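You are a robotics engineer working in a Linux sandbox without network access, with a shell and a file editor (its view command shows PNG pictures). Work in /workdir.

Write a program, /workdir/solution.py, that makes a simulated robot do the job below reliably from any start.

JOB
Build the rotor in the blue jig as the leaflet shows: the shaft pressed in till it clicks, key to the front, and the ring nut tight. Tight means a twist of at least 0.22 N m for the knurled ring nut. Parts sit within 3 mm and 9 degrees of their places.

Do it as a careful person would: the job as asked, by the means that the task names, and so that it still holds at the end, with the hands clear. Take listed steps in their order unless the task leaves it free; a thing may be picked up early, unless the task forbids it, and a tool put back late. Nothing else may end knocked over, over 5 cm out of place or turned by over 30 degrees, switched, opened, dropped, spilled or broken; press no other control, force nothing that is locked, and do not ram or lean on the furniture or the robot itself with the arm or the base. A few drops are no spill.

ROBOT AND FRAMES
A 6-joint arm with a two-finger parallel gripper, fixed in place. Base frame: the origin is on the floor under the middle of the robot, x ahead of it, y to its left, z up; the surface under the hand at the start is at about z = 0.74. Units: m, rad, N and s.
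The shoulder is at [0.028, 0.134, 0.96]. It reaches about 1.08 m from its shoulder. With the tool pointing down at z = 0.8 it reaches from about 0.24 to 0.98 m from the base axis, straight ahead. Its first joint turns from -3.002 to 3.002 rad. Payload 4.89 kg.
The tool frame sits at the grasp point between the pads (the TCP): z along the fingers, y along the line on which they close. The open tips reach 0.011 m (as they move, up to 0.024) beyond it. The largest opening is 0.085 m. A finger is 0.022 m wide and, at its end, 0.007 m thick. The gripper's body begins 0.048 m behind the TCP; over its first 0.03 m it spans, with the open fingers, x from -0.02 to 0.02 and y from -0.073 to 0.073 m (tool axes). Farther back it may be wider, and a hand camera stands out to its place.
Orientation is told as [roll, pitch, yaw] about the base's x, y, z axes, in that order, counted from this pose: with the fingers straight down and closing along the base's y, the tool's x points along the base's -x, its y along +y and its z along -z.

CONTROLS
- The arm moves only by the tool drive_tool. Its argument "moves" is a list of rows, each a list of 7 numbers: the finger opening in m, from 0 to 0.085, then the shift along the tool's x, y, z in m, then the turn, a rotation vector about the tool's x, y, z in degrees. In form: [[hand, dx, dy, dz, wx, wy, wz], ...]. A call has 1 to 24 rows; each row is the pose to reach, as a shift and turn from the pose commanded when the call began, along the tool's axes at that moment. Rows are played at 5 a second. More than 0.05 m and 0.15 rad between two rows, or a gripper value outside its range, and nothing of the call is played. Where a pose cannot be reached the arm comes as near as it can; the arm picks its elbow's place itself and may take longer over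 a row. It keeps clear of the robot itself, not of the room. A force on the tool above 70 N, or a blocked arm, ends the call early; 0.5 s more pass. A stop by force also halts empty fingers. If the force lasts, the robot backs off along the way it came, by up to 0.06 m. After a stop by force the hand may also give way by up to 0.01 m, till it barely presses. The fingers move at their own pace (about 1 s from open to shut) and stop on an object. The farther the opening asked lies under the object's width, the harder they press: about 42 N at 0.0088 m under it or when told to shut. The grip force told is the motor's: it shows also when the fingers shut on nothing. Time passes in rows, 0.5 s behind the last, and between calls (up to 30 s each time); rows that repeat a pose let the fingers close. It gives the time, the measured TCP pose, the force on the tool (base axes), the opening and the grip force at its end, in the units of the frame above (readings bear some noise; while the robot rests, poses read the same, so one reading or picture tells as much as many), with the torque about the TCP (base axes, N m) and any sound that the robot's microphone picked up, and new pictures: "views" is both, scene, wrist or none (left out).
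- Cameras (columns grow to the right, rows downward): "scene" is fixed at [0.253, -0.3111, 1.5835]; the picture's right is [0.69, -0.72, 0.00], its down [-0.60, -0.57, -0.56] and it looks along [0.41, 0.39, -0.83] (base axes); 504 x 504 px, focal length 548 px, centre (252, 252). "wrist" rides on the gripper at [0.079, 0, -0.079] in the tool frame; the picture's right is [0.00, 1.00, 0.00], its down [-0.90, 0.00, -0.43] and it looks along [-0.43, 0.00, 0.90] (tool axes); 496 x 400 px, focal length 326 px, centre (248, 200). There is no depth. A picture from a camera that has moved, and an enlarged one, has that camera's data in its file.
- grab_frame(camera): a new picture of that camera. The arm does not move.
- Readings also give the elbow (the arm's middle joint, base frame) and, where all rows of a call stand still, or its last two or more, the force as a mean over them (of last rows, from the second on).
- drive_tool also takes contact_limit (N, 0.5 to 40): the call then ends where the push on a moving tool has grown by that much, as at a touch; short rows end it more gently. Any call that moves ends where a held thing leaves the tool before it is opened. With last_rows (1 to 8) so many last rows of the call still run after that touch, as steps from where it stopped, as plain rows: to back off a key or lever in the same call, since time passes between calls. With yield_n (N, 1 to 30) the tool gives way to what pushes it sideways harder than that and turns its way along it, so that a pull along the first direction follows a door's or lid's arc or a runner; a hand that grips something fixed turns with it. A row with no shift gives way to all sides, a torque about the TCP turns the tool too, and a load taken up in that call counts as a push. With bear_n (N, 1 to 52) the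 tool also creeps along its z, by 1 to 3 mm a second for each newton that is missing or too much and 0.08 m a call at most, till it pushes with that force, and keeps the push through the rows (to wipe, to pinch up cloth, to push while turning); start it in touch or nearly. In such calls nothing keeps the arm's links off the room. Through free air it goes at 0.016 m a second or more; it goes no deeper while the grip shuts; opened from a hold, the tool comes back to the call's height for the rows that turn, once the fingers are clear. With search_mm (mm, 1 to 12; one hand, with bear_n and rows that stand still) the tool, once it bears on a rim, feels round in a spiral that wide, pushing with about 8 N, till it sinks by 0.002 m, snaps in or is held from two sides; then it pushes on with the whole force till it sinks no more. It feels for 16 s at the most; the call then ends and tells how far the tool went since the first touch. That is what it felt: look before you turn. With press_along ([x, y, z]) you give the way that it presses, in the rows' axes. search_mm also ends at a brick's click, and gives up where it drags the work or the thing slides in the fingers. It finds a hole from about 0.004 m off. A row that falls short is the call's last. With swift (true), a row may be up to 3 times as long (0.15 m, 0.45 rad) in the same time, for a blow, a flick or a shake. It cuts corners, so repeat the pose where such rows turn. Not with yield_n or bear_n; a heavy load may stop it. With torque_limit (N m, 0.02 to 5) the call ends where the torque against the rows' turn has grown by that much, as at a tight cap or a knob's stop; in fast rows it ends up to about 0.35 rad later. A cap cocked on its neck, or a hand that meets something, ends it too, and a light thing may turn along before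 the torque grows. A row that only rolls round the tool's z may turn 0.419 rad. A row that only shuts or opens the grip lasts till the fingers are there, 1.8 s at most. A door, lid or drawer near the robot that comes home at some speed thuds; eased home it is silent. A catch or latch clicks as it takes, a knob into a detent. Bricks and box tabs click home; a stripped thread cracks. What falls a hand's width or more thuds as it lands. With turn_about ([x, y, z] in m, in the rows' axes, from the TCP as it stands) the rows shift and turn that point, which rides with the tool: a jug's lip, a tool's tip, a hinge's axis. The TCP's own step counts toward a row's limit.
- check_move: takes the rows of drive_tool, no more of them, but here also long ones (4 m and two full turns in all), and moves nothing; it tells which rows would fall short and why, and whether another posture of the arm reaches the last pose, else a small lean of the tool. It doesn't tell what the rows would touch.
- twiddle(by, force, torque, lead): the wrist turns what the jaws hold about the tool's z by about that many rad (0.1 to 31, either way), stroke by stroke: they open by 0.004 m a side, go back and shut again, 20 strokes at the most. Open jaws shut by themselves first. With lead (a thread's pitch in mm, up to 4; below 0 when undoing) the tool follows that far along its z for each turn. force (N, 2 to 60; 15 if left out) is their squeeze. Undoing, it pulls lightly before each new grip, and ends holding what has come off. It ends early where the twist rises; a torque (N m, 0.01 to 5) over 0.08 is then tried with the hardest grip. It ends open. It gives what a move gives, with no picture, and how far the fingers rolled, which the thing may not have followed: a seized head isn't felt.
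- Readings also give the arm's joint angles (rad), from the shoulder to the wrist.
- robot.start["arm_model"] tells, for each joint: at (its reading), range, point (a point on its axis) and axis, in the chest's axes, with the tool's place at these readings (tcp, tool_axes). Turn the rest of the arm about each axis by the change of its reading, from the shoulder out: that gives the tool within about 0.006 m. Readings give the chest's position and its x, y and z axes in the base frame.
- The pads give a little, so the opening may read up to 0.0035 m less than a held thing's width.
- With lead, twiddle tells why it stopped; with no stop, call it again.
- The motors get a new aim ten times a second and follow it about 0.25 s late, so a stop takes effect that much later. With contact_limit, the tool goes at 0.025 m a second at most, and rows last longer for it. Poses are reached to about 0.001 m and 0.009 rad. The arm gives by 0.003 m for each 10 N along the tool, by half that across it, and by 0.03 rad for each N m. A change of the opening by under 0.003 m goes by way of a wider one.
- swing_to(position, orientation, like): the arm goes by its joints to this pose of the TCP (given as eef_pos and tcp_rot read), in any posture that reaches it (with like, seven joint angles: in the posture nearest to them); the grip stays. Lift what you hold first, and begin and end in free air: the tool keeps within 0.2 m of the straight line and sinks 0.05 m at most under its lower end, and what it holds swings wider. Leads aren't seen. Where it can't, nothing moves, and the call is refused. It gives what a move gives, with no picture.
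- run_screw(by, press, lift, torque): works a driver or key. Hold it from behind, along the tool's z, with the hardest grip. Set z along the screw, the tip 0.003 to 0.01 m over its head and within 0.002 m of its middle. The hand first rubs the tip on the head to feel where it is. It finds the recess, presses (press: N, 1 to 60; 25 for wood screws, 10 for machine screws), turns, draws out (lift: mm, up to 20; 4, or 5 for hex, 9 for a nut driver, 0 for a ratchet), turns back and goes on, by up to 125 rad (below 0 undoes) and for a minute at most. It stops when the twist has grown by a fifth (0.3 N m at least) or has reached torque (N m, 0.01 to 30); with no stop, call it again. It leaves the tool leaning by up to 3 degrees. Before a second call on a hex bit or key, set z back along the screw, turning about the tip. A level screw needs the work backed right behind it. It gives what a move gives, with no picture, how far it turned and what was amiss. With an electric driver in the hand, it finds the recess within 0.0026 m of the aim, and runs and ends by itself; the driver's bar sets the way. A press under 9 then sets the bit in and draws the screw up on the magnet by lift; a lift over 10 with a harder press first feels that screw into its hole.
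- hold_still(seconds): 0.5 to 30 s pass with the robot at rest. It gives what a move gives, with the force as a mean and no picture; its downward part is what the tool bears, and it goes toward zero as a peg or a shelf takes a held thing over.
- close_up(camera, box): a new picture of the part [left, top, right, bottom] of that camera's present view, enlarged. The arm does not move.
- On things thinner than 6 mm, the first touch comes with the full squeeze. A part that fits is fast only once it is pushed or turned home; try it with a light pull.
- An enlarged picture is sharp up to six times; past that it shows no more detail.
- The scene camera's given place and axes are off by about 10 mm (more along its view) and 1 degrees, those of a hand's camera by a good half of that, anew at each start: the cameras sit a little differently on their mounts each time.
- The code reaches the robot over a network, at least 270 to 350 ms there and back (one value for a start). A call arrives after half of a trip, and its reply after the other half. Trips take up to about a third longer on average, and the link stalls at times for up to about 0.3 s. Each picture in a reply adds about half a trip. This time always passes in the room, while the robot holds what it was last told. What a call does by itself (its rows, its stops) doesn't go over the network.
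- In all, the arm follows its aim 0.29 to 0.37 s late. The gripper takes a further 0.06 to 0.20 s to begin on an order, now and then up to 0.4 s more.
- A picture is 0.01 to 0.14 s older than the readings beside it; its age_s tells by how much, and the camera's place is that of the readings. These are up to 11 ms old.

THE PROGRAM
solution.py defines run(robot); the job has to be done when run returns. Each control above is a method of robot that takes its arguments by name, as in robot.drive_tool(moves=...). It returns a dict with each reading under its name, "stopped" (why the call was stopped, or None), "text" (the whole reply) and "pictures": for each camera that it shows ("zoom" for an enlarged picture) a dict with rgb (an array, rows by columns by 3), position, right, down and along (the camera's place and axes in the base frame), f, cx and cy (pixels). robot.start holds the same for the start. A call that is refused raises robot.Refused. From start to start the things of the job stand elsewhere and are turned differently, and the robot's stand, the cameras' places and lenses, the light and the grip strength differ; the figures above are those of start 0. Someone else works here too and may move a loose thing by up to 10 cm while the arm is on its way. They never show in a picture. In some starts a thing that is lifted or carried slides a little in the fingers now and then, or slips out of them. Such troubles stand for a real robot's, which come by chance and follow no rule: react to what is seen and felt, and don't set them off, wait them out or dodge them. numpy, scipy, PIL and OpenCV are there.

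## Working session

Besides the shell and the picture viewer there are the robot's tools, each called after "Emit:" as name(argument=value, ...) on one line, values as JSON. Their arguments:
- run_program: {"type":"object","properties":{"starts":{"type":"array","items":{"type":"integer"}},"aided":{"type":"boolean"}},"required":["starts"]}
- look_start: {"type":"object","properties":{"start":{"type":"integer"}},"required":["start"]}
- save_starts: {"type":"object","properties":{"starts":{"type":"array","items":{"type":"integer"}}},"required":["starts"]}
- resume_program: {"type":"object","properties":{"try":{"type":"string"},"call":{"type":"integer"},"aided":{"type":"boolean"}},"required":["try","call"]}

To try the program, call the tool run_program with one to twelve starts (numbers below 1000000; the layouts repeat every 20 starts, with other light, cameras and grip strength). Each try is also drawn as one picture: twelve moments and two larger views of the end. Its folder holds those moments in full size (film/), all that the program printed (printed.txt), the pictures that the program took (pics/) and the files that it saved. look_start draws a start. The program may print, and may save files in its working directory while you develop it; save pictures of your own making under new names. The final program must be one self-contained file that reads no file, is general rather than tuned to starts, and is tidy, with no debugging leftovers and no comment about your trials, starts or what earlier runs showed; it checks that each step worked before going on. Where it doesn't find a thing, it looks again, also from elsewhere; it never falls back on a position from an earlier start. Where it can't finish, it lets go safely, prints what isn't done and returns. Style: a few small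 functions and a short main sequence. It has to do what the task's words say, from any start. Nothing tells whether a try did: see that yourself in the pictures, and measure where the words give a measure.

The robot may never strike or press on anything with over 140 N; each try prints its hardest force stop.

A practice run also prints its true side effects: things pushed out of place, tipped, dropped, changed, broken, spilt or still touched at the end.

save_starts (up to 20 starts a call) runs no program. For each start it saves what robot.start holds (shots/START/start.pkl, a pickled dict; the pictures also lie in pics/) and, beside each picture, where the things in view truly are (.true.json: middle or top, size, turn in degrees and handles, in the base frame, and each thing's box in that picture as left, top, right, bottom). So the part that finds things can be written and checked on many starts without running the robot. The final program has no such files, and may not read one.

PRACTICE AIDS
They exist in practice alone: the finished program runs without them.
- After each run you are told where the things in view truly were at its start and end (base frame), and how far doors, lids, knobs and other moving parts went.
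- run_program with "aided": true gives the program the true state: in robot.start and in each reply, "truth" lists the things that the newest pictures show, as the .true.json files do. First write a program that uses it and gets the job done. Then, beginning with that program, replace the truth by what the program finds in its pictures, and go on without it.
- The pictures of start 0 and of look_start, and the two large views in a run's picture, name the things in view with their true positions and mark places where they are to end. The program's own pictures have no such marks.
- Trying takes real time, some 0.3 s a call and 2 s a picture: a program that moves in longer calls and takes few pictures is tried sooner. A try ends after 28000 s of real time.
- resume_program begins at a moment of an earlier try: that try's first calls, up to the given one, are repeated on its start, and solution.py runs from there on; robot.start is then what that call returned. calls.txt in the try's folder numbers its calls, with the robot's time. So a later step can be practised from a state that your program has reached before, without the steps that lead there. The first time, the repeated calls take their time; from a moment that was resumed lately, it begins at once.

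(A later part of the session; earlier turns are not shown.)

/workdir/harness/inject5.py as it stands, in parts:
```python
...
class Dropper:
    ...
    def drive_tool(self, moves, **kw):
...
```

```bash
cd /workdir && cat src/d_cell.py src/e_hold.py src/z_dbg.py; cat build.sh sumlog.sh; ls harness
```

```text
# ---------------------------------------------------------------- the table and the jig

TRAVEL = TABLE + 0.175
CARRY = TABLE + 0.205
SURVEY = TABLE + 0.44
PALM = 0.048
# distance, yaw and pitch of the hand camera, and the jig's place in its picture
CALIBRATION_VIEWS = [(0.25, 0, 0, 0, 0), (0.25, 0, 22, 0.3, -0.25), (0.25, 0, -14, -0.3, -0.15),
                     (0.25, 80, 0, -0.3, -0.2), (0.14, 80, 0, 0, -0.05), (0.14, 0, 0, 0, -0.05),
                     (0.14, -80, 0, 0, -0.05), (0.25, -80, 0, 0.3, -0.2)]


class Cell:
    """The robot with what it knows of the table: the things on it, the jig and the stack's height."""

    def __init__(self, robot):
        self.arm = Arm(robot)
        self.take_in([View(robot.start["pictures"]["scene"])])
        jigs = self.places("jig")
        self.middle = jigs[0] if jigs else self.arm.pose[:2, 3] * (1.4, 0)
        self.jig = self.top = None
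        self.stack = 0.0
        self.missed_grips = []

    def take_in(self, views):
        self.views = views
        self.things, self.walls = merge(views)
        log_things(self, views)  # dbg

    def survey(self, shift=0.0):
        """Look down on the table from three places, as steeply as the arm's reach allows."""
        arm, views = self.arm, []
        for side in np.array([1, 0, -1]) * (1 if arm.pose[1, 3] > self.middle[1] else -1):
            point = np.r_[self.middle + (0.02 + shift, 0.28 * side - 0.03), TABLE]
            for pitch in 25, 15, 5:
                goal = arm.facing(point, SURVEY - TABLE, pitch=pitch * DEG)
                if arm.travel(goal, goal[2, 3], OPEN):
                    break
            views.append(arm.look())
        self.take_in(views)

    def places(self, kind):
        return [thing.place for thing in self.things if thing.kind == kind]

    def forget(self, place):
        self.things = [thing for thing in self.things if norm(thing.place - place) > 0.02]

    def obstacles(self):
        """Points (x, y, top) of everything that stands on the table."""
        rotor = put(self.jig, np.vstack([circle(29, self.stack / MM, 24), circle(5, SHAFT_RISE / MM, 6)]))
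        return np.vstack([points_of(self.things), self.walls, rotor[:, :3]])


def calibrate(cell):
    """Find the jig, and from several views of it the true mounting of the hand camera."""
    arm = cell.arm
    for shift in 0, -0.1, 0.1:
        cell.survey(shift)
        if cell.places("jig"):
            break
    else:
        raise Unfinished("the blue jig was not found")
    jig = at(*cell.places("jig")[0], TABLE + JIG_HEIGHT)
    turns = np.arange(0, 360, 3) * DEG
    views, traces, hands = [], [], []
    for distance, yaw, pitch, *aside in CALIBRATION_VIEWS:
        arm.move(arm.facing(jig[:3, 3] - (0, 0, 0.015), distance, yaw * DEG, pitch * DEG, aside), rest=3)
        view = arm.look_at(JIG, jig)
        guesses = [jig @ at(z=z * MM, yaw=a) for a in turns for z in (0, -5, 5, -10, 10)]
        pose, share = locate([view], JIG, guesses, 0.028, FREE)
        log_fit(view, JIG, pose, share, "jig view")  # dbg
        if share > 0.6:
            views.append(view)
            traces.append(trace(view, put(pose, JIG_EDGES), 2))
            hands.append(arm.pose)
            jig, turns = at(*pose[:2, 3], jig[2, 3], yaw=coords(pose)[5]), [0]
    if len(views) < len(CALIBRATION_VIEWS) - 2:
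        raise Unfinished("the jig could not be measured")

    def scene(x):
        return [(view.mounted(x[:6]), put(jig @ at(*x[6:]), JIG_EDGES)) for view in views]

    spread = np.array([10 * MM] * 3 + [DEG] * 3 + [20 * MM, 20 * MM, 0.1 * MM, FIXED, FIXED, 5 * DEG])
    x = np.zeros(12)
    for tolerance in 200, 20, 4, 3:
        x = solve(scene, x, spread, traces, tolerance)
    arm.mount, cell.jig = x[:6], jig @ at(*x[6:])
    log(f"mount {x[:6]*1000} jig {fmt(cell.jig)} rms {misfit(scene, x, traces).std():.2f}")  # dbg
    align_readings(arm, views, hands)
    cell.middle = cell.jig[:2, 3]
    cell.take_in([view.mounted(arm.mount) for view in cell.views])


def align_readings(arm, views, hands):
    """Fix the camera's given place on the hand, and the offset between its frame and the TCP readings."""
    lhs = np.vstack([np.c_[hand[:3, :3], np.eye(3)] for hand in hands] + [np.diag([0, 0, 0, 0.3, 0.3, 100])[3:]])
    rhs = np.concatenate([view.given[:3, 3] - hand[:3, 3] for view, hand in zip(views, hands)] + [np.zeros(3)])
    arm.camera[:3, 3], arm.bias = np.linalg.lstsq(lhs, rhs, rcond=None)[0].reshape(2, 3)
    turns = [hand[:3, :3].T @ view.given[:3, :3] for view, hand in zip(views, hands)]
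    arm.camera[:3, :3] = Rotation.from_matrix(turns).mean().as_matrix()
    log(f"camera {fmt(arm.camera)} bias {arm.bias*1000} res {1000*(lhs@np.r_[arm.camera[:3,3],arm.bias]-rhs).std():.2f}")  # dbg
    arm.read(arm.reply)


# ---------------------------------------------------------------- taking hold and setting down

def clearance(hand, opening, obstacles):
    """The level gap between the hand at this pose and whatever stands as high round it."""
    tip, half = -tip_depth(opening), opening / 2
    outline = [(x, s * y, z) for s in (-1, 1) for x in (-0.011, 0, 0.011) for y, z in (
        (half, tip), (half + 0.008, tip), (half + 0.015, tip + 0.02), (half + 0.03, tip + 0.04), (0.075, PALM))]
    outline += [(x, y, 0.055) for x in (-0.06, -0.11) for y in (-0.03, 0, 0.03)]
    outline = np.array(outline) @ hand[:3, :3].T + hand[:3, 3]
    points = obstacles[norm(obstacles[:, :2] - hand[:2, 3], axis=1) < 0.15]
    distances = norm(outline[:, None, :2] - points[:, :2], axis=2)
    return min(distances[outline[:, 2:] < points[:, 2] + 0.004].min(initial=0.015), 10 * (outline[:, 2].min() - TABLE))


def from_above(part, pose):
    """The hand's pose for a plain grip across the part's width."""
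    return pose @ at(z=tip_depth(part.width - 0.002) - part.grip)


def lower(arm, hand, opening=None):
    """Come down to this pose of the hand, at last in the plane of the pads, or till something is touched."""
    near = at(*0.025 * ((0, 0, 1) - hand[2, 1] * hand[:3, 1])) @ hand
    arm.travel(raised(near, CARRY), CARRY, opening)
    if arm.move(near, step=0.008, contact_limit=6):
        arm.move(hand, step=0.002, contact_limit=4)


def set_down(arm, hand):
    lower(arm, at(z=-0.004) @ hand)
    arm.let_go()


def move_over(arm, width, start, end):
    """Take a thing of that width at one pose of the hand and set it down at another; False if it was missed."""
    lower(arm, start, width + PLAY)
    if not arm.take(width):
        return False
    set_down(arm, end @ inv(start) @ arm.pose)
    return True


# ---------------------------------------------------------------- setting a fallen part upright

def free_spot(cell):
    """The most open place in front of the jig; its x points sideways, away from the robot's middle."""
    spots = cell.middle + [(x, y) for x in (-0.15, -0.17) for y in np.arange(-0.3, 0.31, 0.02)]
    room = np.minimum(gaps(spots * (1, 0.55), cell.obstacles() * (1, 0.55, 1)), 0.08)
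    spot = spots[np.argmax(room - 0.02 * abs(spots - cell.middle)[:, 1])]
    return at(*spot, TABLE, yaw=np.copysign(90 * DEG, spot[1]))


def transfers(shape, pose, spot):
    """The ways to take the part and lay it level along the spot's x: width, and the hand's first and last pose."""
    oblong = shape.length != shape.width
    slides = (0, -0.016, 0.016, -0.047, 0.047) if shape in LYING_SHAFTS else (0, -0.007, 0.007)
    for angle, slide in product(range(0, 360, 90 if oblong else 10), slides):
        across = shape._replace(width=shape.length) if angle % 180 else shape
        yaw = oblong * wrap(coords(spot)[5] + angle * DEG, shape.period)
        grip = at(yaw=angle * DEG) @ at(slide)
        start = from_above(across, pose @ grip)
        end = from_above(across, at(*spot[:2, 3], TABLE + shape.height, yaw=yaw) @ at(slide))
        if across.width < 0.07 and grip[0, 3] < 0.02 and max(abs(coords(start)[5]), abs(yaw)) < 120 * DEG:
            yield across.width, start, end


def relocate(cell, shape, pose, spot):
    """Move the part to the spot, by the roomiest grip that has not missed before; where it lies then."""
    obstacles = cell.obstacles()
    inside = (obstacles[:, :2] - pose[:2, 3]) @ pose[:2, :2] / (np.array([shape.length, shape.width]) / 2 + 0.005)
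    obstacles = obstacles[norm(inside, ord=3, axis=1) > 1]

    def merit(transfer):
        width, start, _ = transfer
        misses = sum(abs(start[:3, 0] @ grip[:3, 0]) > 0.8 and norm((start - grip)[:3, 3]) < 0.005
                     for grip in cell.missed_grips)
        return (clearance(start, width + PLAY, obstacles) - 0.02 * misses - 0.001 * coords(start)[5] ** 2
                - 0.1 * abs(width - shape.width) - 0.033 * abs((inv(start) @ pose)[0, 3]) ** 0.5)

    width, start, end = max(transfers(shape, pose, spot), key=merit)
    log("relocate", round(merit((width, start, end)), 4), width, fmt(start), fmt(end))  # dbg
    if move_over(cell.arm, width, start, end):
        return spot[:2, 3]
    log("MISSED")  # dbg
    cell.missed_grips.append(start)
    return pose[:2, 3]


def turn_up(cell, shape, pose, spot):
    """Give the part a quarter turn that brings its x end to the top, with a corner of the slanted pads."""
    corner = at(max(0.013, 0.45 * shape.length) - shape.length / 2, 0, max(MM, shape.height / 2 - 0.015) - shape.height)
    grip = corner @ at(pitch=shape.tipped - 30 * DEG) @ at(-0.011, 0, tip_depth(shape.width - 0.002))
    upright = spot @ at(z=shape.length / 2, pitch=-shape.tipped) @ at(z=shape.height / 2)
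    log("turn up", fmt(pose @ grip), fmt(upright @ grip))  # dbg
    move_over(cell.arm, shape.width, pose @ grip, upright @ grip)


np.set_printoptions(precision=2, suppress=True, linewidth=200)
DBG = {"n": 0, "blobs": False, "truth": [], "file": open("log.txt", "w")}
def log(*text): print(*text, file=DBG["file"], flush=True)
def fmt(p): return str(np.round(coords(p) / np.r_[[MM] * 3, [DEG] * 3], 1).tolist())
def log_reply(arm):
    r = arm.reply
    known = ("t", "eef_pos", "tcp_rot", "force", "moment", "grip_width", "grasp_force", "joint angles", "elbow", "chest position", "chest axes", "text", "pictures", "truth", "arm_model", "stopped", "joints allow a turn about the tool's z of", "mean force")
    extra = {k: v for k, v in r.items() if k not in known and not k.startswith("stopped")}
    log(f"   t={r['t']} {fmt(arm.pose)} F{r['force']} M{r['moment']} w={1000*r['grip_width']:.1f} g={r['grasp_force']}", (r["stopped"] or "")[:90], extra or "")
def log_view(arm, view, reply):
    DBG["truth"] = reply.get("truth") or []
    if isinstance(DBG["truth"], dict): DBG["truth"] = DBG["truth"].get("things", [])
    view.truth = DBG["truth"]
def log_blob(kind, place, size, fill, tint, light):
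    if DBG["blobs"]: log("blob", kind, (place * 1000).round(), (size * 1000).round(), round(fill, 2), np.median(tint, axis=0), np.percentile(light, [10, 50, 90]))
import pickle
def keep(path, view, **more):
    v = copy(view); v.rgb = cv2.imencode(".png", view.rgb.clip(0, 255).astype(np.uint8))[1]
    pickle.dump(dict(view=vars(v), **more), open(path + ".pkl", "wb"))
def log_things(cell, views):
    DBG["s"] = DBG.get("s", 0) + 1
    for k, v in enumerate(views): keep(f"survey{DBG['s']:02d}_{k}", v, truth=getattr(v, "truth", None))
    log("things", DBG["s"], [(t.kind, (t.place * 1000).round().astype(int).tolist()) for t in cell.things])
def log_fit(view, part, pose, share, name, save=True):
    DBG["n"] += save
    true = ""
    try:
        near = [t for t in DBG["truth"] if "centre" in t and any(w in name and w in t["name"] for w in ("shaft", "end ring", "pack", "magnet", "nut", "bearing"))]
        if near:
            t = min(near, key=lambda t: norm(np.array(t["centre"]) - pose[:3, 3]))
            true = f" TRUE {(np.array(t['centre']) * 1000).round(1).tolist()} top {t['foot_top_z'][1] * 1000:.0f} yaw {t['yaw']} tilt {t['tilt']}"
    except Exception as e:
        true = repr(e)
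    text = f"fit{DBG['n']:03d} {name}: {fmt(pose)} share {share:.2f}{true}"
    log(text)
    if save: keep(f"fit{DBG['n']:03d}", view, pose=pose, share=share, name=name, line=text, edges=put(pose, part.edges(view.eye_in(pose))))
def log_inspect(views, part, foot, level, fits):
    shape, pose, share = max(fits, key=lambda fit: fit[2])
    k = [f[0] is shape for f in fits].index(True)
    log_fit(views[0], shape, pose, share, f"inspect {part.name} level={level} posture {k} of {[round(float(f[2]), 2) for f in fits]}")
    if level: keep(f"side{DBG['n']:03d}", views[1], pose=pose, part=part.name, foot=foot, edges=put(pose, shape.edges(views[1].eye_in(pose))))
#!/bin/bash
cd /workdir
if [ "$1" = final ]; then cat src/[a-y]_*.py | grep -v '# dbg$' > solution.py; else cat src/*.py > solution.py; fi
python3 -m py_compile solution.py
#!/bin/bash
# short digest of runs' logs
for d in "$@"; do echo "== $d"; grep -E "^(MISSED|short|searched|wring|SLIPPED|relocate|turn up|likely|things)|fit.* (inspect|slot|seated)|heard" $d/log.txt | sed -E "s/np.float64//g" | awk '
/^short/{printf "s%s ", $3; next}
/^searched/{printf "SEARCH%s ", $4; next}
/slot ridge/{printf "[ridge %s sh %s] ", $4, $NF; next}
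/^wring/{printf "w%s/%s ", substr($(NF-1),1,1), $NF; next}
/heard/{n=split($0,a,"heard"); gsub(/[:}\047]/,"",a[2]); printf "<%s> ", a[2]; next}
/^things/{printf "SURVEY "; next}
/^likely/{printf "LIKELY "; next}
/^relocate/{printf "RELOC "; next}
/^MISSED/{printf "MISSED "; next}
/^turn up/{printf "TURNUP "; next}
/^SLIPPED/{printf "%s ", $0; next}
/ seated /{printf "(seat %s) ", $NF; next}
/ inspect /{match($0,/posture [0-9]/); printf "\n  %s %s %s p%s %s ", $1, $3, ($0~/level=True/?"L":"T"), substr($0,RSTART+8,1), $NF; next}
'; echo; done
collect.py
inject.py
inject2.py
inject3.py
inject4.py
inject5.py
nut.py
nut2.py
nut3.py
nut4.py
recover.py
```

```bash
cd /workdir && cat harness/nut.py; echo ------; cat harness/nut4.py; echo -----; sed -n 195,245p runs/031_start67/calls.txt | cut -c1-200
```

```text
def tighten(cell):
    arm, robot = cell.arm, cell.arm.robot
    def nut(r):
        T = r.get("truth") or []
        T = T.get("things", []) if isinstance(T, dict) else T
        return [t for t in T if "nut" in t["name"]]
    def go(opening, deg, n=1, **kw):
        r = robot.drive_tool(moves=[[opening, 0, 0, 0, 0, 0, deg * (k + 1) / n] for k in range(n)] + [[opening, 0, 0, 0, 0, 0, deg]] * 3, views="wrist", **kw)
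        t = nut(r); arm.read(r)
        log(f"NUT t {r['t']} yaw {np.degrees(r['tcp_rot'][2]):.1f} Mz {r['moment'][2]} F {r['force']} w {1000*r['grip_width']:.1f} g {r['grasp_force']} nut", t and (t[0]["yaw"], t[0]["centre"][2]), r["stopped"] or "")
        return r
    low = at(*cell.middle, cell.jig[2, 3] + cell.stack + 0.0055 + tip_depth(NUT.width))
    arm.taken_at = None
    log("NUT", nut(go(0, 0)))
    def tw(**kw):
        arm.read(robot.twiddle(**kw)); s = arm.stopped
        log("NUT twiddle", kw, s, arm.reply["fingers rolled"], arm.reply["strokes"])
        arm.move(low, opening=NUT.width + 0.016, rest=1)
        arm.trim(low, (0, 0, 0))
        go(0.05, 0)
        return s
    for _ in range(5):
        if tw(by=31, force=15, torque=0.06, lead=THREAD_PITCH):
            break
    go(0, 0)
    for k in range(22):
        go(0, 1.5)
    for k in range(3):
        tw(by=2, force=60, torque=0.4, lead=0.1)
    go(0, 0)
    for k in range(16):
        go(0, -1.5)
    raise Unfinished("test over")


def run(robot):
    cell = Cell(robot)
    calibrate(cell); fit_shaft(cell)
    try:
        for part in RING, PACK, PACK, RING, NUT:
            stack(cell, part)
    except Unfinished as e:
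        print(e)
    withdraw(cell.arm)
------


def run(robot):
    cell = Cell(robot)
    calibrate(cell); fit_shaft(cell)
    try:
        for part in RING, PACK, PACK, RING, NUT:
            stack(cell, part)
    except Unfinished as e:
        print(e)
    arm = cell.arm
    # find the seat again: undo with the tips on top, then creep up to it
    def nut(r): return [t["yaw"] for t in r["truth"] if "nut" in t["name"]] if isinstance(r["truth"], list) else [t["yaw"] for t in r["truth"]["things"] if "nut" in t["name"]]
    low = at(*cell.middle, cell.jig[2, 3] + cell.stack - 0.013 + 0.0055 + tip_depth(NUT.width), yaw=-80 * DEG)
    arm.travel(low, TRAVEL, 0.05); arm.trim(low, (0, 0, 0)); arm.grip(0)
    log("SEAT end", nut(robot.grab_frame(camera="wrist")))
    for k in range(12):
        arm.move(low, opening=0.05, rest=1); arm.grip(0)
        y0 = nut(robot.grab_frame(camera="wrist"))[0]
        r = robot.drive_tool(moves=[[0, 0, 0, 0, 0, 0, -22 * k] for k in range(1, 8)], views="wrist"); arm.read(r)
        arm.grip(0.05)
        if abs(wrap((nut(r)[0] - y0) * DEG)) > 60 * DEG: break
    arm.grip(0)
    y1 = nut(robot.grab_frame(camera="wrist"))[0]
    for k in range(60):
        r = robot.drive_tool(moves=[[0, 0, 0, 0, 0, 0, 4]] * 2, views="wrist" if k > 12 else "none"); arm.read(r)
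        if k > 12:
            log("SEAT", r["moment"][2], nut(r))
            if r["moment"][2] > 0.14: break
    withdraw(cell.arm)
-----
195 413.3 s drive_tool
196 414.5 s drive_tool
197 415.6 s drive_tool
198 419.1 s drive_tool
199 462.7 s twiddle
200 464.3 s drive_tool
201 468.0 s drive_tool
202 471.6 s drive_tool
203 472.7 s drive_tool
204 474.6 s drive_tool
205 477.2 s drive_tool
206 478.9 s drive_tool
207 482.7 s drive_tool
208 486.2 s drive_tool
209 529.6 s twiddle
210 531.1 s drive_tool
211 534.9 s drive_tool
212 536.6 s drive_tool
213 539.2 s drive_tool
214 540.7 s drive_tool
215 544.5 s drive_tool
216 548.0 s drive_tool
217 591.4 s twiddle
218 592.9 s drive_tool
219 596.7 s drive_tool
220 598.4 s drive_tool
221 600.5 s drive_tool
222 602.0 s drive_tool
223 606.2 s drive_tool
224 607.9 s drive_tool
225 609.2 s drive_tool
226 610.9 s drive_tool
227 612.7 s drive_tool
228 614.4 s drive_tool
229 617.0 s drive_tool
230 618.8 s drive_tool
231 622.5 s drive_tool
232 626.1 s drive_tool
233 627.2 s drive_tool
234 628.3 s drive_tool
235 629.5 s drive_tool
236 630.6 s drive_tool
237 632.3 s drive_tool
238 634.9 s drive_tool
239 636.7 s drive_tool
240 640.4 s drive_tool
241 643.9 s drive_tool
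242 645.1 s drive_tool
243 646.8 s drive_tool
244 649.4 s drive_tool
245 651.1 s drive_tool
```

```bash
cd /workdir && ls runs/031_start67 | grep -v pkl; cat runs/031_start67/printed.txt | cut -c1-300 | head -40; awk '/held ring nut/{f=1} f' runs/031_start67/log.txt | cut -c1-210 | sed -n 1,100p
```

```text
calls.txt
film
film.png
log.txt
pics
printed.txt
solution.py
The rotor is built.
fit049 held ring nut [-0.1, 0.0, -14.1, -0.2, -0.4, 0.0] was [-0.2, 0.0, -14.4, -0.0, -0.0, 0.0]: [678.6, -10.2, 887.2, -0.2, -0.4, -0.1] share 0.86
   t=411.0 [679.8, -9.6, 902.2, 0.2, 0.5, 0.3] F[0.4, 0.2, -1.2] M[-0.02, 0.0, -0.02] w=33.6 g=19.5  
   t=412.2 [679.8, -9.6, 902.2, 0.2, 0.5, 0.3] F[0.1, -0.2, -1.0] M[0.0, 0.02, 0.01] w=33.6 g=19.9  
   t=413.3 [679.8, -9.6, 902.2, 0.2, 0.5, 0.3] F[-0.8, 0.3, -0.3] M[0.02, -0.02, -0.01] w=33.6 g=19.9  
   t=414.5 [679.5, -11.2, 902.0, 0.2, 0.5, 0.3] F[-0.9, 0.8, -1.0] M[0.05, -0.03, -0.01] w=33.6 g=20.1  
   t=415.6 [679.8, -9.6, 901.8, 0.2, 0.5, 0.3] F[-0.8, -0.2, -0.1] M[0.01, -0.01, 0.02] w=33.6 g=19.8  
at mouth [-0.29 -0.38  0.34 -4.97]
   t=419.1 [679.5, -9.7, 872.5, 0.2, 0.5, 0.2] F[1.2, 0.0, -2.1] M[-0.03, -0.03, -0.01] w=33.6 g=20.3 stopped in row 13: the force on the tool changed by as much as was asked; the commanded po 
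short by 9.5 [ 0.01 -0.28 29.64 -3.97]
   t=462.7 [679.6, -9.9, 873.5, -0.6, 0.6, -90.1] F[-0.7, 0.0, 0.1] M[0.02, -0.01, -0.02] w=51.1 g=0.0  {'fingers rolled': 10.996, 'strokes': 5}
   t=464.3 [679.6, -9.9, 873.5, -0.6, 0.6, -90.1] F[-0.1, -0.3, -0.7] M[-0.01, 0.0, 0.01] w=45.9 g=0.1  
   t=468.0 [679.7, -9.9, 869.0, -0.8, 0.4, 5.7] F[0.2, 0.6, -0.1] M[-0.02, 0.0, -0.01] w=45.9 g=0.1  
   t=471.6 [677.8, -9.8, 864.7, 0.0, 0.5, 88.0] F[1.2, 0.5, -0.1] M[0.0, 0.0, 0.02] w=45.9 g=0.1  
   t=472.7 [679.1, -9.9, 864.6, 0.0, 0.5, 87.9] F[-0.5, 0.7, 0.1] M[0.01, 0.01, -0.02] w=45.9 g=0.1  
   t=474.6 [679.3, -9.6, 864.6, 0.1, 0.5, 87.9] F[-2.1, -0.8, -0.8] M[-0.03, 0.06, 0.0] w=33.5 g=19.7  
   t=477.2 [679.6, -9.8, 863.6, -0.4, -0.4, -88.2] F[-2.0, -1.7, 0.2] M[0.03, -0.03, 0.03] w=33.5 g=19.5  
wring {'torque_limit': 0.23} False 0.03
   t=478.9 [679.9, -9.8, 864.6, -0.4, -0.4, -88.2] F[-0.5, 0.3, 0.7] M[0.0, 0.01, -0.01] w=45.8 g=0.0  
   t=482.7 [680.0, -10.3, 864.1, -0.2, -0.5, 6.8] F[-0.1, 0.3, -0.6] M[0.02, 0.0, 0.01] w=45.8 g=0.1  
   t=486.2 [679.6, -10.9, 864.5, -0.1, -0.1, 88.0] F[-0.5, -0.4, -0.4] M[-0.03, -0.02, -0.01] w=45.8 g=0.1  
   t=529.6 [678.6, -10.1, 862.3, 0.4, -1.0, -2.3] F[-0.1, -0.4, 1.3] M[0.01, 0.01, -0.03] w=50.8 g=0.1  {'fingers rolled': 10.996, 'strokes': 5}
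   t=531.1 [678.6, -10.1, 862.3, 0.4, -1.0, -2.3] F[-0.9, 0.3, 0.2] M[0.0, 0.0, -0.03] w=45.8 g=0.1  
   t=534.9 [679.0, -10.0, 865.0, -0.1, 0.1, 88.0] F[0.7, 0.1, -0.8] M[0.04, 0.0, 0.0] w=45.8 g=0.1  
   t=536.6 [679.1, -10.0, 865.0, -0.1, 0.1, 87.9] F[0.3, 0.1, 0.5] M[-0.01, -0.04, -0.02] w=34.1 g=19.8  
   t=539.2 [679.6, -9.8, 864.2, -0.1, 0.2, -88.0] F[0.4, 0.5, 0.0] M[-0.03, -0.02, 0.0] w=34.1 g=19.6  
wring {'torque_limit': 0.23} False 0.0
   t=540.7 [679.6, -9.8, 864.2, -0.1, 0.2, -88.0] F[0.5, -0.1, 0.1] M[0.0, -0.01, -0.01] w=46.3 g=0.0  
   t=544.5 [679.5, -9.9, 864.1, -0.0, 0.1, 6.7] F[-1.4, 0.8, 0.1] M[-0.01, -0.01, -0.04] w=46.3 g=0.0  
   t=548.0 [679.7, -9.9, 864.6, 0.1, 0.1, 88.0] F[-0.1, 0.4, 0.0] M[-0.01, -0.02, 0.01] w=46.3 g=0.1  
   t=591.4 [679.8, -9.8, 861.9, -0.3, 0.4, -2.1] F[0.5, -0.6, 0.3] M[0.02, 0.02, 0.02] w=50.8 g=0.0  {'fingers rolled': 10.996, 'strokes': 5}
   t=592.9 [679.8, -9.8, 862.0, -0.3, 0.4, -2.1] F[0.2, -0.8, 1.3] M[0.02, 0.0, 0.01] w=46.3 g=0.2  
   t=596.7 [679.5, -9.6, 864.5, 0.1, 0.2, 88.0] F[0.2, 0.4, 0.3] M[-0.01, -0.03, 0.03] w=46.3 g=0.1  
   t=598.4 [679.4, -9.7, 864.5, 0.1, 0.2, 87.9] F[-1.3, 0.3, 0.6] M[0.02, 0.02, 0.0] w=33.9 g=20.0  
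   t=600.5 [679.6, -9.8, 864.2, -0.2, 0.1, -15.0] F[-0.3, -0.3, 0.6] M[0.02, 0.01, -0.14] w=33.5 g=19.6 stopped in row 7: the torque grew by the amount asked; the commanded pose is now the measu 
wring {'torque_limit': 0.23} True -0.14
   t=602.0 [679.4, -9.7, 864.1, -0.2, 0.1, -14.4] F[0.2, 0.0, 0.7] M[-0.04, 0.02, -0.01] w=45.7 g=0.1  
   t=606.2 [679.2, -10.0, 864.7, -0.1, 0.1, 88.0] F[0.2, 0.2, -0.1] M[-0.03, -0.01, 0.02] w=45.7 g=0.1  
   t=607.9 [679.2, -10.0, 864.8, -0.1, 0.1, 87.9] F[0.8, -0.2, -0.1] M[0.02, -0.01, -0.03] w=33.7 g=20.1  
   t=609.2 [679.2, -10.1, 864.7, -0.1, -0.0, 69.3] F[0.6, 0.0, -0.1] M[0.01, 0.01, -0.1] w=33.7 g=19.2 stopped in row 3: the torque grew by the amount asked; the commanded pose is now the measu 
wring {'torque_limit': 0.23} True -0.1
   t=610.9 [679.1, -9.9, 864.7, -0.1, 0.1, 71.7] F[-0.1, -0.2, -1.0] M[-0.01, -0.01, -0.04] w=45.5 g=0.0  
   t=612.7 [679.2, -9.9, 863.5, -0.1, 0.1, 87.9] F[-0.3, 0.1, 0.0] M[0.01, -0.01, -0.01] w=45.5 g=0.1  
   t=614.4 [679.3, -10.0, 863.7, -0.2, 0.1, 87.8] F[-0.6, 0.3, 0.2] M[0.01, -0.05, -0.01] w=33.9 g=20.1  
   t=617.0 [679.6, -10.2, 864.9, 0.0, -0.1, -87.8] F[-0.4, 0.3, 1.1] M[-0.02, 0.07, 0.09] w=33.9 g=19.5  
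wring {} False 0.09
   t=618.8 [679.6, -10.2, 865.0, 0.0, -0.1, -87.8] F[0.2, 0.0, -0.9] M[0.0, 0.0, 0.03] w=46.2 g=0.0  
   t=622.5 [679.5, -9.9, 864.2, 0.1, -0.2, 6.7] F[0.3, 0.2, 0.3] M[0.0, -0.03, 0.0] w=46.2 g=0.1  
   t=626.1 [678.8, -9.3, 864.0, 0.2, -0.2, 87.6] F[-0.2, -0.1, 0.1] M[-0.01, 0.03, 0.01] w=46.2 g=0.0  
   t=627.2 [679.6, -10.2, 864.0, 0.2, -0.2, 87.6] F[-0.1, -0.1, -0.5] M[0.01, 0.0, -0.01] w=46.2 g=0.1  
   t=628.3 [679.7, -8.8, 863.8, 0.2, -0.2, 87.6] F[-0.1, 0.9, -0.1] M[0.02, 0.02, -0.05] w=46.2 g=0.0  
   t=629.5 [679.4, -10.4, 864.1, 0.2, -0.2, 87.6] F[-0.1, 0.1, 0.1] M[0.02, -0.01, -0.02] w=46.2 g=0.1  
   t=630.6 [679.4, -10.4, 864.1, 0.2, -0.2, 87.6] F[-0.6, 0.1, 0.1] M[0.0, 0.02, 0.0] w=46.2 g=0.1  
   t=632.3 [679.3, -9.6, 864.2, 0.1, -0.2, 87.9] F[1.9, -0.3, 0.7] M[0.0, -0.04, -0.05] w=33.6 g=19.4  
   t=634.9 [679.3, -10.8, 864.4, 0.1, 0.3, -88.4] F[3.4, 1.3, 0.0] M[0.03, -0.08, 0.07] w=34.4 g=20.0  
wring {} False 0.07
   t=636.7 [677.8, -10.4, 864.2, 0.1, 0.3, -88.1] F[0.2, 0.5, -1.0] M[-0.02, 0.0, 0.01] w=46.1 g=0.0  
   t=640.4 [680.0, -10.0, 863.8, -0.1, 0.0, 6.7] F[0.2, -0.5, -0.3] M[0.0, 0.0, 0.0] w=46.1 g=0.1  
   t=643.9 [680.7, -9.9, 864.3, 0.0, 0.0, 87.9] F[-0.1, 0.8, 0.6] M[-0.02, 0.0, -0.02] w=46.1 g=0.0  
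   t=645.1 [679.2, -9.7, 864.3, 0.0, 0.0, 87.8] F[0.0, 0.7, 0.1] M[0.05, 0.01, 0.02] w=46.1 g=0.1  
   t=646.8 [679.4, -9.7, 864.3, 0.0, 0.0, 87.8] F[0.3, 0.3, -0.2] M[0.02, -0.01, -0.01] w=33.7 g=19.5  
   t=649.4 [679.4, -9.8, 863.8, -0.2, -0.1, -87.8] F[0.8, -0.3, 0.8] M[0.0, 0.06, 0.13] w=33.9 g=19.6  
wring {} False 0.13
   t=651.1 [679.4, -9.8, 863.9, -0.1, -0.1, -87.9] F[-0.4, -0.1, -0.2] M[-0.02, -0.03, 0.01] w=46.6 g=0.1  
   t=654.8 [678.7, -9.5, 863.9, 0.0, -0.2, 6.7] F[0.9, 0.5, 0.3] M[0.0, 0.0, -0.01] w=46.6 g=0.0  
   t=658.4 [679.1, -9.8, 865.1, 0.0, -0.2, 87.8] F[0.3, -0.2, 0.3] M[0.02, 0.0, 0.02] w=46.6 g=0.1  
   t=660.1 [679.4, -9.8, 865.3, 0.0, -0.2, 87.7] F[2.0, 0.9, 0.9] M[-0.01, -0.01, -0.03] w=33.6 g=19.8  
   t=662.7 [679.4, -10.3, 865.4, 0.2, 0.0, -88.1] F[3.5, 1.1, -0.4] M[0.01, -0.07, 0.16] w=33.9 g=19.5  
wring {} False 0.16
   t=664.3 [678.5, -10.9, 865.4, 0.2, -0.1, -88.1] F[0.5, 0.4, 0.3] M[-0.03, -0.02, -0.01] w=46.0 g=0.1  
   t=668.1 [678.8, -9.3, 864.7, 0.0, 0.0, 6.7] F[-0.5, 0.3, -0.3] M[-0.01, -0.03, -0.03] w=46.0 g=0.1  
   t=671.6 [679.3, -9.1, 864.3, 0.1, -0.0, 87.9] F[-0.1, -0.2, 0.8] M[0.0, 0.0, -0.03] w=46.0 g=0.0  
   t=672.7 [679.7, -8.9, 864.3, 0.1, -0.0, 87.9] F[0.5, 0.1, -0.8] M[-0.02, 0.01, -0.03] w=46.0 g=0.1  
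   t=673.9 [679.3, -10.5, 864.1, 0.1, -0.0, 87.9] F[-0.1, -0.2, -0.2] M[0.03, 0.02, -0.01] w=46.0 g=0.1  
   t=675.0 [678.8, -9.7, 864.1, 0.1, -0.0, 87.9] F[0.6, 0.2, 0.3] M[0.0, -0.01, 0.01] w=46.0 g=0.0  
   t=676.1 [678.8, -9.8, 864.1, 0.1, -0.0, 87.9] F[-0.3, -0.1, -0.7] M[-0.03, 0.0, 0.02] w=46.0 g=0.0  
   t=677.9 [679.5, -10.1, 864.3, 0.1, -0.0, 87.9] F[-0.4, -0.6, 1.4] M[0.03, -0.03, -0.03] w=33.9 g=20.0  
   t=680.4 [679.5, -9.3, 863.7, 0.0, 0.0, -87.9] F[0.2, -0.3, 0.1] M[0.03, -0.07, 0.15] w=34.2 g=20.5  
wring {} False 0.15
   t=682.0 [679.5, -9.3, 863.7, 0.0, -0.1, -87.9] F[0.8, 0.3, 0.8] M[0.0, 0.0, 0.02] w=46.3 g=0.1  
   t=685.7 [679.1, -9.6, 865.0, 0.1, -0.1, 6.7] F[-0.3, -0.7, 0.8] M[-0.01, -0.01, 0.0] w=46.3 g=0.1  
   t=689.2 [679.1, -9.5, 865.6, 0.2, -0.1, 87.9] F[0.1, -0.1, 0.0] M[0.03, 0.0, -0.01] w=46.3 g=0.1  
   t=691.0 [679.5, -9.5, 865.8, 0.2, -0.2, 87.8] F[2.3, 0.3, 1.6] M[0.02, -0.05, 0.02] w=33.8 g=19.8  
   t=693.5 [679.8, -10.5, 865.6, -0.4, 0.2, -88.1] F[-1.3, -0.4, -1.3] M[0.0, 0.0, 0.16] w=34.0 g=20.1  
wring {} False 0.16
   t=695.5 [679.8, -10.5, 865.6, -0.4, 0.2, -88.1] F[0.5, -0.1, 0.3] M[-0.01, 0.02, 0.02] w=46.2 g=0.0  
   t=696.8 [679.8, -10.5, 865.6, -0.4, 0.2, -88.1] F[-0.2, 0.4, -1.0] M[0.01, -0.02, -0.02] w=46.2 g=0.1  
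   t=701.3 [678.0, -9.2, 914.7, -0.2, -0.2, -0.2] F[-0.3, -0.7, 0.9] M[-0.03, 0.02, 0.02] w=46.2 g=0.0  
fit050 seated ring nut [0.4, 0.0, 0.6, -0.0, 0.0, -0.0]: [678.9, -9.9, 849.6, -0.0, -0.0, -179.8] share 0.86
   t=705.8 [514.3, -157.2, 915.0, 0.1, 0.0, -49.9] F[-0.1, -0.7, -0.1] M[0.0, 0.01, 0.0] w=85.2 g=0.1  
   t=711.0 [514.8, -159.5, 914.4, 0.2, -0.1, 49.9] F[0.4, -1.0, 0.9] M[0.04, 0.01, -0.02] w=85.2 g=0.0  
fit051 inspect ball bearing level=True posture 0 of [1.0, 0.53]: [511.4, -159.1, 748.0, -0.0, -0.0, -0.0] share 1.00
grip [511.4, -159.1, 765.1, 0.0, 0.0, 0.0] clearance 0.015
   t=716.6 [512.1, -159.0, 785.1, -0.1, 0.0, 0.1] F[0.2, 0.2, 0.4] M[-0.02, -0.05, 0.0] w=38.5 g=0.1  
fit052 near ball bearing: [511.2, -158.9, 748.0, -0.0, -0.0, -0.0] share 1.00
   t=719.1 [511.6, -159.4, 763.9, -0.1, -0.1, 0.1] F[-0.1, -0.4, -1.3] M[0.01, 0.01, 0.02] w=38.5 g=0.1  
   t=720.9 [511.6, -159.3, 764.0, -0.1, -0.1, 0.1] F[0.1, 0.1, 0.1] M[0.0, -0.03, -0.01] w=25.9 g=19.3  
   t=724.2 [678.6, -10.3, 898.4, -0.1, -0.1, 0.1] F[0.2, -0.1, 0.0] M[-0.04, 0.03, 0.01] w=25.9 g=19.7  
fit053 held ball bearing [-0.2, 0.0, -16.5, 0.1, -0.4, -0.1] was [-0.4, 0.0, -16.0, 0.1, 0.1, -0.1]: [678.4, -10.8, 881.9, 0.0, -0.5, -0.0] share 1.00
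   t=726.3 [679.5, -10.0, 899.6, -0.4, 0.3, -0.4] F[0.1, 1.2, 0.3] M[0.0, 0.03, 0.01] w=25.9 g=20.0  
at mouth [ 0.01  0.27 -0.09  7.  ]
```

```bash
cd /workdir && cat > harness/nut5.py <<'EOF'
import numpy as np
def nut(r):
    T = r.get("truth") or []
    T = T.get("things", []) if isinstance(T, dict) else T
    return [(t["yaw"], t["centre"][2]) for t in T if "nut" in t["name"]]
def run(robot):
    print("t", robot.start["t"], nut(robot.grab_frame(camera="wrist")), nut(robot.grab_frame(camera="scene")))
    if robot.start["grasp_force"] < 5:
        return
    def go(deg, n=1, **kw):
        r = robot.drive_tool(moves=[[0, 0, 0, 0, 0, 0, deg * (k + 1) / n] for k in range(n)] + [[0, 0, 0, 0, 0, 0, deg]] * 2, views="wrist", **kw)
        print(f"t {r['t']} yaw {np.degrees(r['tcp_rot'][2]):.1f} Mz {r['moment'][2]} w {1000*r['grip_width']:.1f} g {r['grasp_force']} nut", nut(r), r["stopped"] or "")
    go(30, 3)
    for k in range(36):
        go(4)
EOF
cp harness/nut5.py solution.py; sed -n 262,275p runs/031_start67/calls.txt
```

```text
262 691.0 s drive_tool
263 693.5 s drive_tool
264 695.5 s drive_tool
265 696.8 s drive_tool
266 701.3 s drive_tool
267 701.6 s close_up
268 705.8 s drive_tool
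269 706.1 s close_up
270 711.0 s drive_tool
271 711.3 s close_up
272 716.6 s drive_tool
273 716.9 s close_up
274 719.1 s drive_tool
275 720.9 s drive_tool
```

Emit:
resume_program(try="031_start67", call=220, aided=true)

```text
start 67: the program ran to its end; ended at 659 s after 39 calls; force stops 0; side effects: ring nut is still touched; picture: runs/032_start67/film.png
truly, at the start (base frame, m): end ring middle [0.65, 0.192, 0.744], turned -59.0 degrees; lamination pack middle [0.71, 0.354, 0.749], turned -134.0 degrees; lamination pack middle [0.801, -0.013, 0.749], turned 78.0 degrees; end ring middle [0.587, -0.113, 0.744], turned 156.0 degrees; magnet block middle [0.74, -0.157, 0.761], turned -90.0 degrees; magnet block middle [0.74, -0.202, 0.761], turned -90.0 degrees; magnet block middle [0.74, -0.247, 0.761], turned -90.0 degrees; magnet block middle [0.74, -0.292, 0.761], turned -90.0 degrees; ball bearing middle [0.512, -0.159, 0.744], turned 134.0 degrees; rotor shaft middle [0.76, 0.16, 0.803], turned -50.0 degrees; knurled ring nut middle [0.619, -0.276, 0.746], turned 52.0 degrees
truly, at the end (base frame, m): end ring middle [0.68, -0.01, 0.832], turned -93.0 degrees; lamination pack middle [0.68, -0.01, 0.819], turned -93.0 degrees; lamination pack middle [0.68, -0.01, 0.801], turned -94.0 degrees; end ring middle [0.68, -0.01, 0.788], turned -92.0 degrees; ball bearing middle [0.512, -0.159, 0.744], turned 134.0 degrees; rotor shaft middle [0.68, -0.01, 0.814], turned -90.0 degrees; knurled ring nut middle [0.68, -0.01, 0.843], turned -123.0 degrees; leaflet middle [0.993, 0.045, 0.873], turned -86.0 degrees
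t 592.5 [(-29.0, 0.843)] [(-29.0, 0.843)]
t 595.4 yaw 57.8 Mz 0.03 w 34.1 g 19.4 nut [(-59.0, 0.843)] 
t 597.1 yaw 53.9 Mz 0.02 w 34.1 g 20.0 nut [(-63.0, 0.843)] 
t 598.8 yaw 49.9 Mz 0.05 w 34.1 g 20.6 nut [(-67.0, 0.843)] 
t 600.5 yaw 45.9 Mz 0.03 w 34.1 g 19.8 nut [(-71.0, 0.843)] 
t 602.2 yaw 42.0 Mz 0.01 w 34.1 g 19.7 nut [(-74.0, 0.843)] 
t 603.9 yaw 37.8 Mz 0.0 w 34.1 g 19.5 nut [(-79.0, 0.843)] 
t 605.6 yaw 34.1 Mz 0.0 w 34.1 g 19.9 nut [(-82.0, 0.843)] 
t 607.3 yaw 29.8 Mz 0.02 w 34.1 g 19.9 nut [(-86.0, 0.843)] 
t 609.0 yaw 26.1 Mz 0.01 w 34.1 g 20.0 nut [(-90.0, 0.843)] 
t 610.7 yaw 21.9 Mz 0.04 w 34.1 g 19.7 nut [(-94.0, 0.843)] 
t 612.4 yaw 17.9 Mz -0.01 w 34.1 g 19.6 nut [(-98.0, 0.843)] 
t 614.0 yaw 13.9 Mz 0.03 w 34.1 g 19.6 nut [(-102.0, 0.843)] 
t 615.8 yaw 9.7 Mz 0.04 w 34.1 g 20.1 nut [(-106.0, 0.843)] 
t 617.4 yaw 6.1 Mz 0.04 w 34.1 g 20.1 nut [(-109.0, 0.843)] 
t 619.1 yaw 1.9 Mz 0.1 w 33.5 g 20.0 nut [(-113.0, 0.843)] 
t 620.8 yaw -1.7 Mz 0.11 w 33.5 g 19.6 nut [(-115.0, 0.843)] 
t 623.4 yaw -5.9 Mz 0.08 w 33.5 g 19.3 nut [(-117.0, 0.843)] 
t 625.1 yaw -9.7 Mz 0.19 w 33.8 g 19.5 nut [(-118.0, 0.843)] 
t 626.8 yaw -13.7 Mz 0.16 w 33.8 g 19.3 nut [(-120.0, 0.843)] 
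t 628.5 yaw -18.0 Mz 0.13 w 33.8 g 20.0 nut [(-120.0, 0.843)] 
t 630.1 yaw -21.8 Mz 0.18 w 33.6 g 20.0 nut [(-120.0, 0.843)] 
t 631.8 yaw -25.8 Mz 0.18 w 34.3 g 19.9 nut [(-120.0, 0.843)] 
t 634.4 yaw -29.9 Mz 0.09 w 34.3 g 19.8 nut [(-121.0, 0.843)] 
t 636.1 yaw -34.2 Mz 0.05 w 34.3 g 20.0 nut [(-121.0, 0.843)] 
t 637.8 yaw -37.9 Mz 0.13 w 33.9 g 19.5 nut [(-121.0, 0.843)] 
t 639.5 yaw -41.8 Mz 0.14 w 34.2 g 19.7 nut [(-121.0, 0.843)] 
t 641.2 yaw -45.8 Mz 0.12 w 34.2 g 19.6 nut [(-121.0, 0.843)] 
t 642.9 yaw -50.1 Mz 0.13 w 34.2 g 19.7 nut [(-121.0, 0.843)] 
t 644.6 yaw -53.8 Mz 0.17 w 33.6 g 19.6 nut [(-121.0, 0.843)] 
t 646.3 yaw -57.6 Mz 0.2 w 34.1 g 20.1 nut [(-122.0, 0.843)] 
t 648.0 yaw -61.9 Mz 0.12 w 34.1 g 19.6 nut [(-122.0, 0.843)] 
t 649.7 yaw -65.9 Mz 0.15 w 34.1 g 19.8 nut [(-122.0, 0.843)] 
t 651.4 yaw -69.7 Mz 0.17 w 33.7 g 19.4 nut [(-122.0, 0.843)] 
t 653.1 yaw -73.8 Mz 0.21 w 33.9 g 19.4 nut [(-122.0, 0.843)] 
t 654.8 yaw -78.0 Mz 0.13 w 33.9 g 19.6 nut [(-122.0, 0.843)] 
t 656.5 yaw -82.1 Mz 0.09 w 33.9 g 20.3 nut [(-123.0, 0.843)] 
t 659.1 yaw -85.8 Mz 0.07 w 33.3 g 20.1 nut [(-123.0, 0.843)]
```

```bash
cd /workdir && grep -n twiddle runs/031_start80/calls.txt; awk '/held ring nut/{f=1} f' runs/031_start80/log.txt | grep -E -B1 "wring|rolled" | cut -c1-170 | head -50; awk '$2>0' runs/031_start80/calls.txt | tail -1
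```

```text
234:234 539.7 s twiddle
244:244 607.1 s twiddle
256:256 674.0 s twiddle
short by 8.4 [-0.71  0.02 30.73 -3.01]
   t=539.7 [679.3, 39.8, 871.2, 0.2, -0.6, -90.6] F[0.0, 0.0, 0.3] M[0.0, -0.04, 0.0] w=51.3 g=0.0  {'fingers rolled': 10.996, 'strokes': 5}
--
   t=554.8 [679.5, 40.3, 863.4, 0.0, -0.2, -87.9] F[3.0, -0.8, -0.5] M[-0.02, -0.06, 0.0] w=33.8 g=19.8  
wring {'torque_limit': 0.23} False 0.0
--
   t=564.7 [679.4, 39.4, 864.4, -0.1, -0.2, 88.1] F[-0.3, -0.2, 0.7] M[0.0, -0.02, -0.02] w=45.9 g=0.0  
   t=607.1 [679.7, 39.8, 861.7, 0.5, -0.5, -2.5] F[-0.6, -0.4, -0.1] M[0.0, -0.01, 0.05] w=51.0 g=0.0  {'fingers rolled': 10.996, 'strokes': 5}
--
   t=621.9 [679.5, 40.0, 863.9, -0.1, 0.3, -88.3] F[-1.7, 4.7, 0.2] M[0.06, -0.01, 0.03] w=33.9 g=19.8  
wring {'torque_limit': 0.23} False 0.03
--
   t=631.3 [679.1, 40.0, 865.2, -0.2, 0.1, 88.4] F[-0.2, 0.0, -0.2] M[-0.01, 0.01, 0.0] w=46.5 g=0.1  
   t=674.0 [679.7, 40.1, 862.3, -0.7, 0.1, -1.4] F[-0.4, -0.3, 0.6] M[-0.01, -0.03, -0.01] w=51.1 g=0.1  {'fingers rolled': 10.996, 'strokes': 5}
--
   t=685.0 [678.6, 39.8, 864.6, -0.6, 0.1, 31.4] F[-2.2, -2.0, 1.8] M[-0.07, 0.05, 0.02] w=34.0 g=19.4 stopped in row 5: the torque grew by the amount asked; the commande
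wring {'torque_limit': 0.23} True 0.02
--
   t=697.4 [679.9, 39.9, 864.0, 0.2, -0.2, 28.6] F[1.1, 1.1, 0.7] M[0.02, -0.04, -0.3] w=34.0 g=20.1 stopped in row 4: the torque grew by the amount asked; the commanded 
wring {'torque_limit': 0.23} True -0.3
--
   t=706.6 [679.5, 40.6, 864.7, -0.2, -0.2, -87.6] F[-1.9, -0.3, -0.2] M[0.03, 0.04, 0.25] w=33.6 g=19.4  
wring {} False 0.25
--
   t=721.4 [679.4, 40.4, 863.7, 0.2, 0.2, -87.9] F[2.3, 3.2, 1.1] M[0.01, 0.01, 0.17] w=33.8 g=20.0  
wring {} False 0.17
--
   t=739.5 [679.4, 40.2, 865.6, -0.2, 0.0, -87.7] F[-0.6, 0.4, 3.9] M[0.01, 0.04, 0.16] w=34.1 g=20.1  
wring {} False 0.16
--
   t=752.8 [679.1, 39.4, 865.0, 0.3, -0.3, -87.8] F[2.9, 1.2, 0.0] M[0.07, -0.06, 0.12] w=34.0 g=19.6  
wring {} False 0.12
--
   t=770.6 [679.6, 40.3, 863.8, -0.3, 0.1, -87.7] F[1.1, 0.8, 0.5] M[0.02, 0.0, 0.13] w=34.1 g=19.6  
wring {} False 0.13
--
   t=788.5 [679.4, 38.6, 865.3, 0.2, 0.0, -88.1] F[0.2, -1.1, 0.3] M[-0.06, -0.05, 0.08] w=34.2 g=19.2  
wring {} False 0.08
345 855.9 s drive_tool
```

```bash
cd /workdir && sed -n 256,268p runs/031_start80/calls.txt; awk '/held ring nut/{f=1} f' runs/031_start80/log.txt | grep -E "t=(67[4-9]|68[0-9]|69[0-9])" | cut -c1-120
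```

```text
256 674.0 s twiddle
257 675.6 s drive_tool
258 679.3 s drive_tool
259 680.4 s drive_tool
260 681.5 s drive_tool
261 683.3 s drive_tool
262 685.0 s drive_tool
263 686.6 s drive_tool
264 689.3 s drive_tool
265 690.5 s drive_tool
266 691.6 s drive_tool
267 692.8 s drive_tool
268 693.9 s drive_tool
   t=674.0 [679.7, 40.1, 862.3, -0.7, 0.1, -1.4] F[-0.4, -0.3, 0.6] M[-0.01, -0.03, -0.01] w=51.1 g=0.1  {'fingers rolle
   t=675.6 [679.7, 40.1, 862.3, -0.7, 0.1, -1.4] F[0.0, -0.6, -0.6] M[0.03, -0.01, 0.01] w=46.4 g=0.1  
   t=679.3 [679.7, 41.1, 864.6, -0.2, 0.1, 87.8] F[0.4, -0.9, -0.6] M[0.01, 0.03, 0.04] w=46.4 g=0.0  
   t=680.4 [679.1, 38.8, 864.4, -0.2, 0.1, 87.8] F[0.0, -1.0, 0.5] M[0.02, 0.0, 0.05] w=46.4 g=0.0  
   t=681.5 [678.9, 40.2, 864.5, -0.2, 0.2, 87.8] F[-0.2, -1.3, -0.4] M[-0.02, -0.01, -0.02] w=46.4 g=0.1  
   t=683.3 [679.2, 40.2, 864.7, -0.2, 0.1, 87.8] F[1.5, -0.5, 0.6] M[0.0, -0.05, 0.03] w=34.0 g=20.4  
   t=685.0 [678.6, 39.8, 864.6, -0.6, 0.1, 31.4] F[-2.2, -2.0, 1.8] M[-0.07, 0.05, 0.02] w=34.0 g=19.4 stopped in row 5:
   t=686.6 [679.0, 40.4, 864.4, -0.7, 0.1, 32.4] F[0.4, 0.5, -0.2] M[0.04, 0.01, 0.01] w=45.9 g=0.1  
   t=689.3 [679.4, 39.5, 865.4, 0.2, -0.3, 87.8] F[0.2, 0.4, -0.4] M[-0.02, -0.03, 0.02] w=45.9 g=0.1  
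   t=690.5 [680.0, 40.5, 865.2, 0.2, -0.3, 87.8] F[-0.1, 0.5, -0.1] M[0.0, 0.02, -0.01] w=45.9 g=0.1  
   t=691.6 [679.3, 39.5, 865.2, 0.2, -0.3, 87.7] F[-0.6, -0.2, 0.4] M[0.0, -0.03, -0.03] w=45.9 g=0.1  
   t=692.8 [678.6, 40.1, 865.1, 0.2, -0.3, 87.7] F[0.0, 0.7, -0.2] M[0.03, 0.04, -0.03] w=45.9 g=0.0  
   t=693.9 [678.6, 40.1, 865.1, 0.2, -0.3, 87.7] F[0.5, 0.6, 0.2] M[0.02, 0.0, -0.02] w=45.9 g=0.1  
   t=695.6 [679.3, 40.5, 865.2, 0.0, -0.3, 87.8] F[4.6, 0.2, 1.0] M[0.03, -0.02, 0.03] w=33.5 g=20.0  
   t=697.4 [679.9, 39.9, 864.0, 0.2, -0.2, 28.6] F[1.1, 1.1, 0.7] M[0.02, -0.04, -0.3] w=34.0 g=20.1 stopped in row 4: t
   t=698.9 [679.9, 40.0, 864.0, 0.2, -0.2, 29.3] F[-0.5, -0.7, 0.2] M[-0.03, -0.02, 0.03] w=46.1 g=0.1  
```

```bash
cd /workdir && sed -i 's/    go(30, 3)/    go(4)/; s/range(36)/range(22)/' harness/nut5.py && cp harness/nut5.py solution.py
```

```text
(no output)
```

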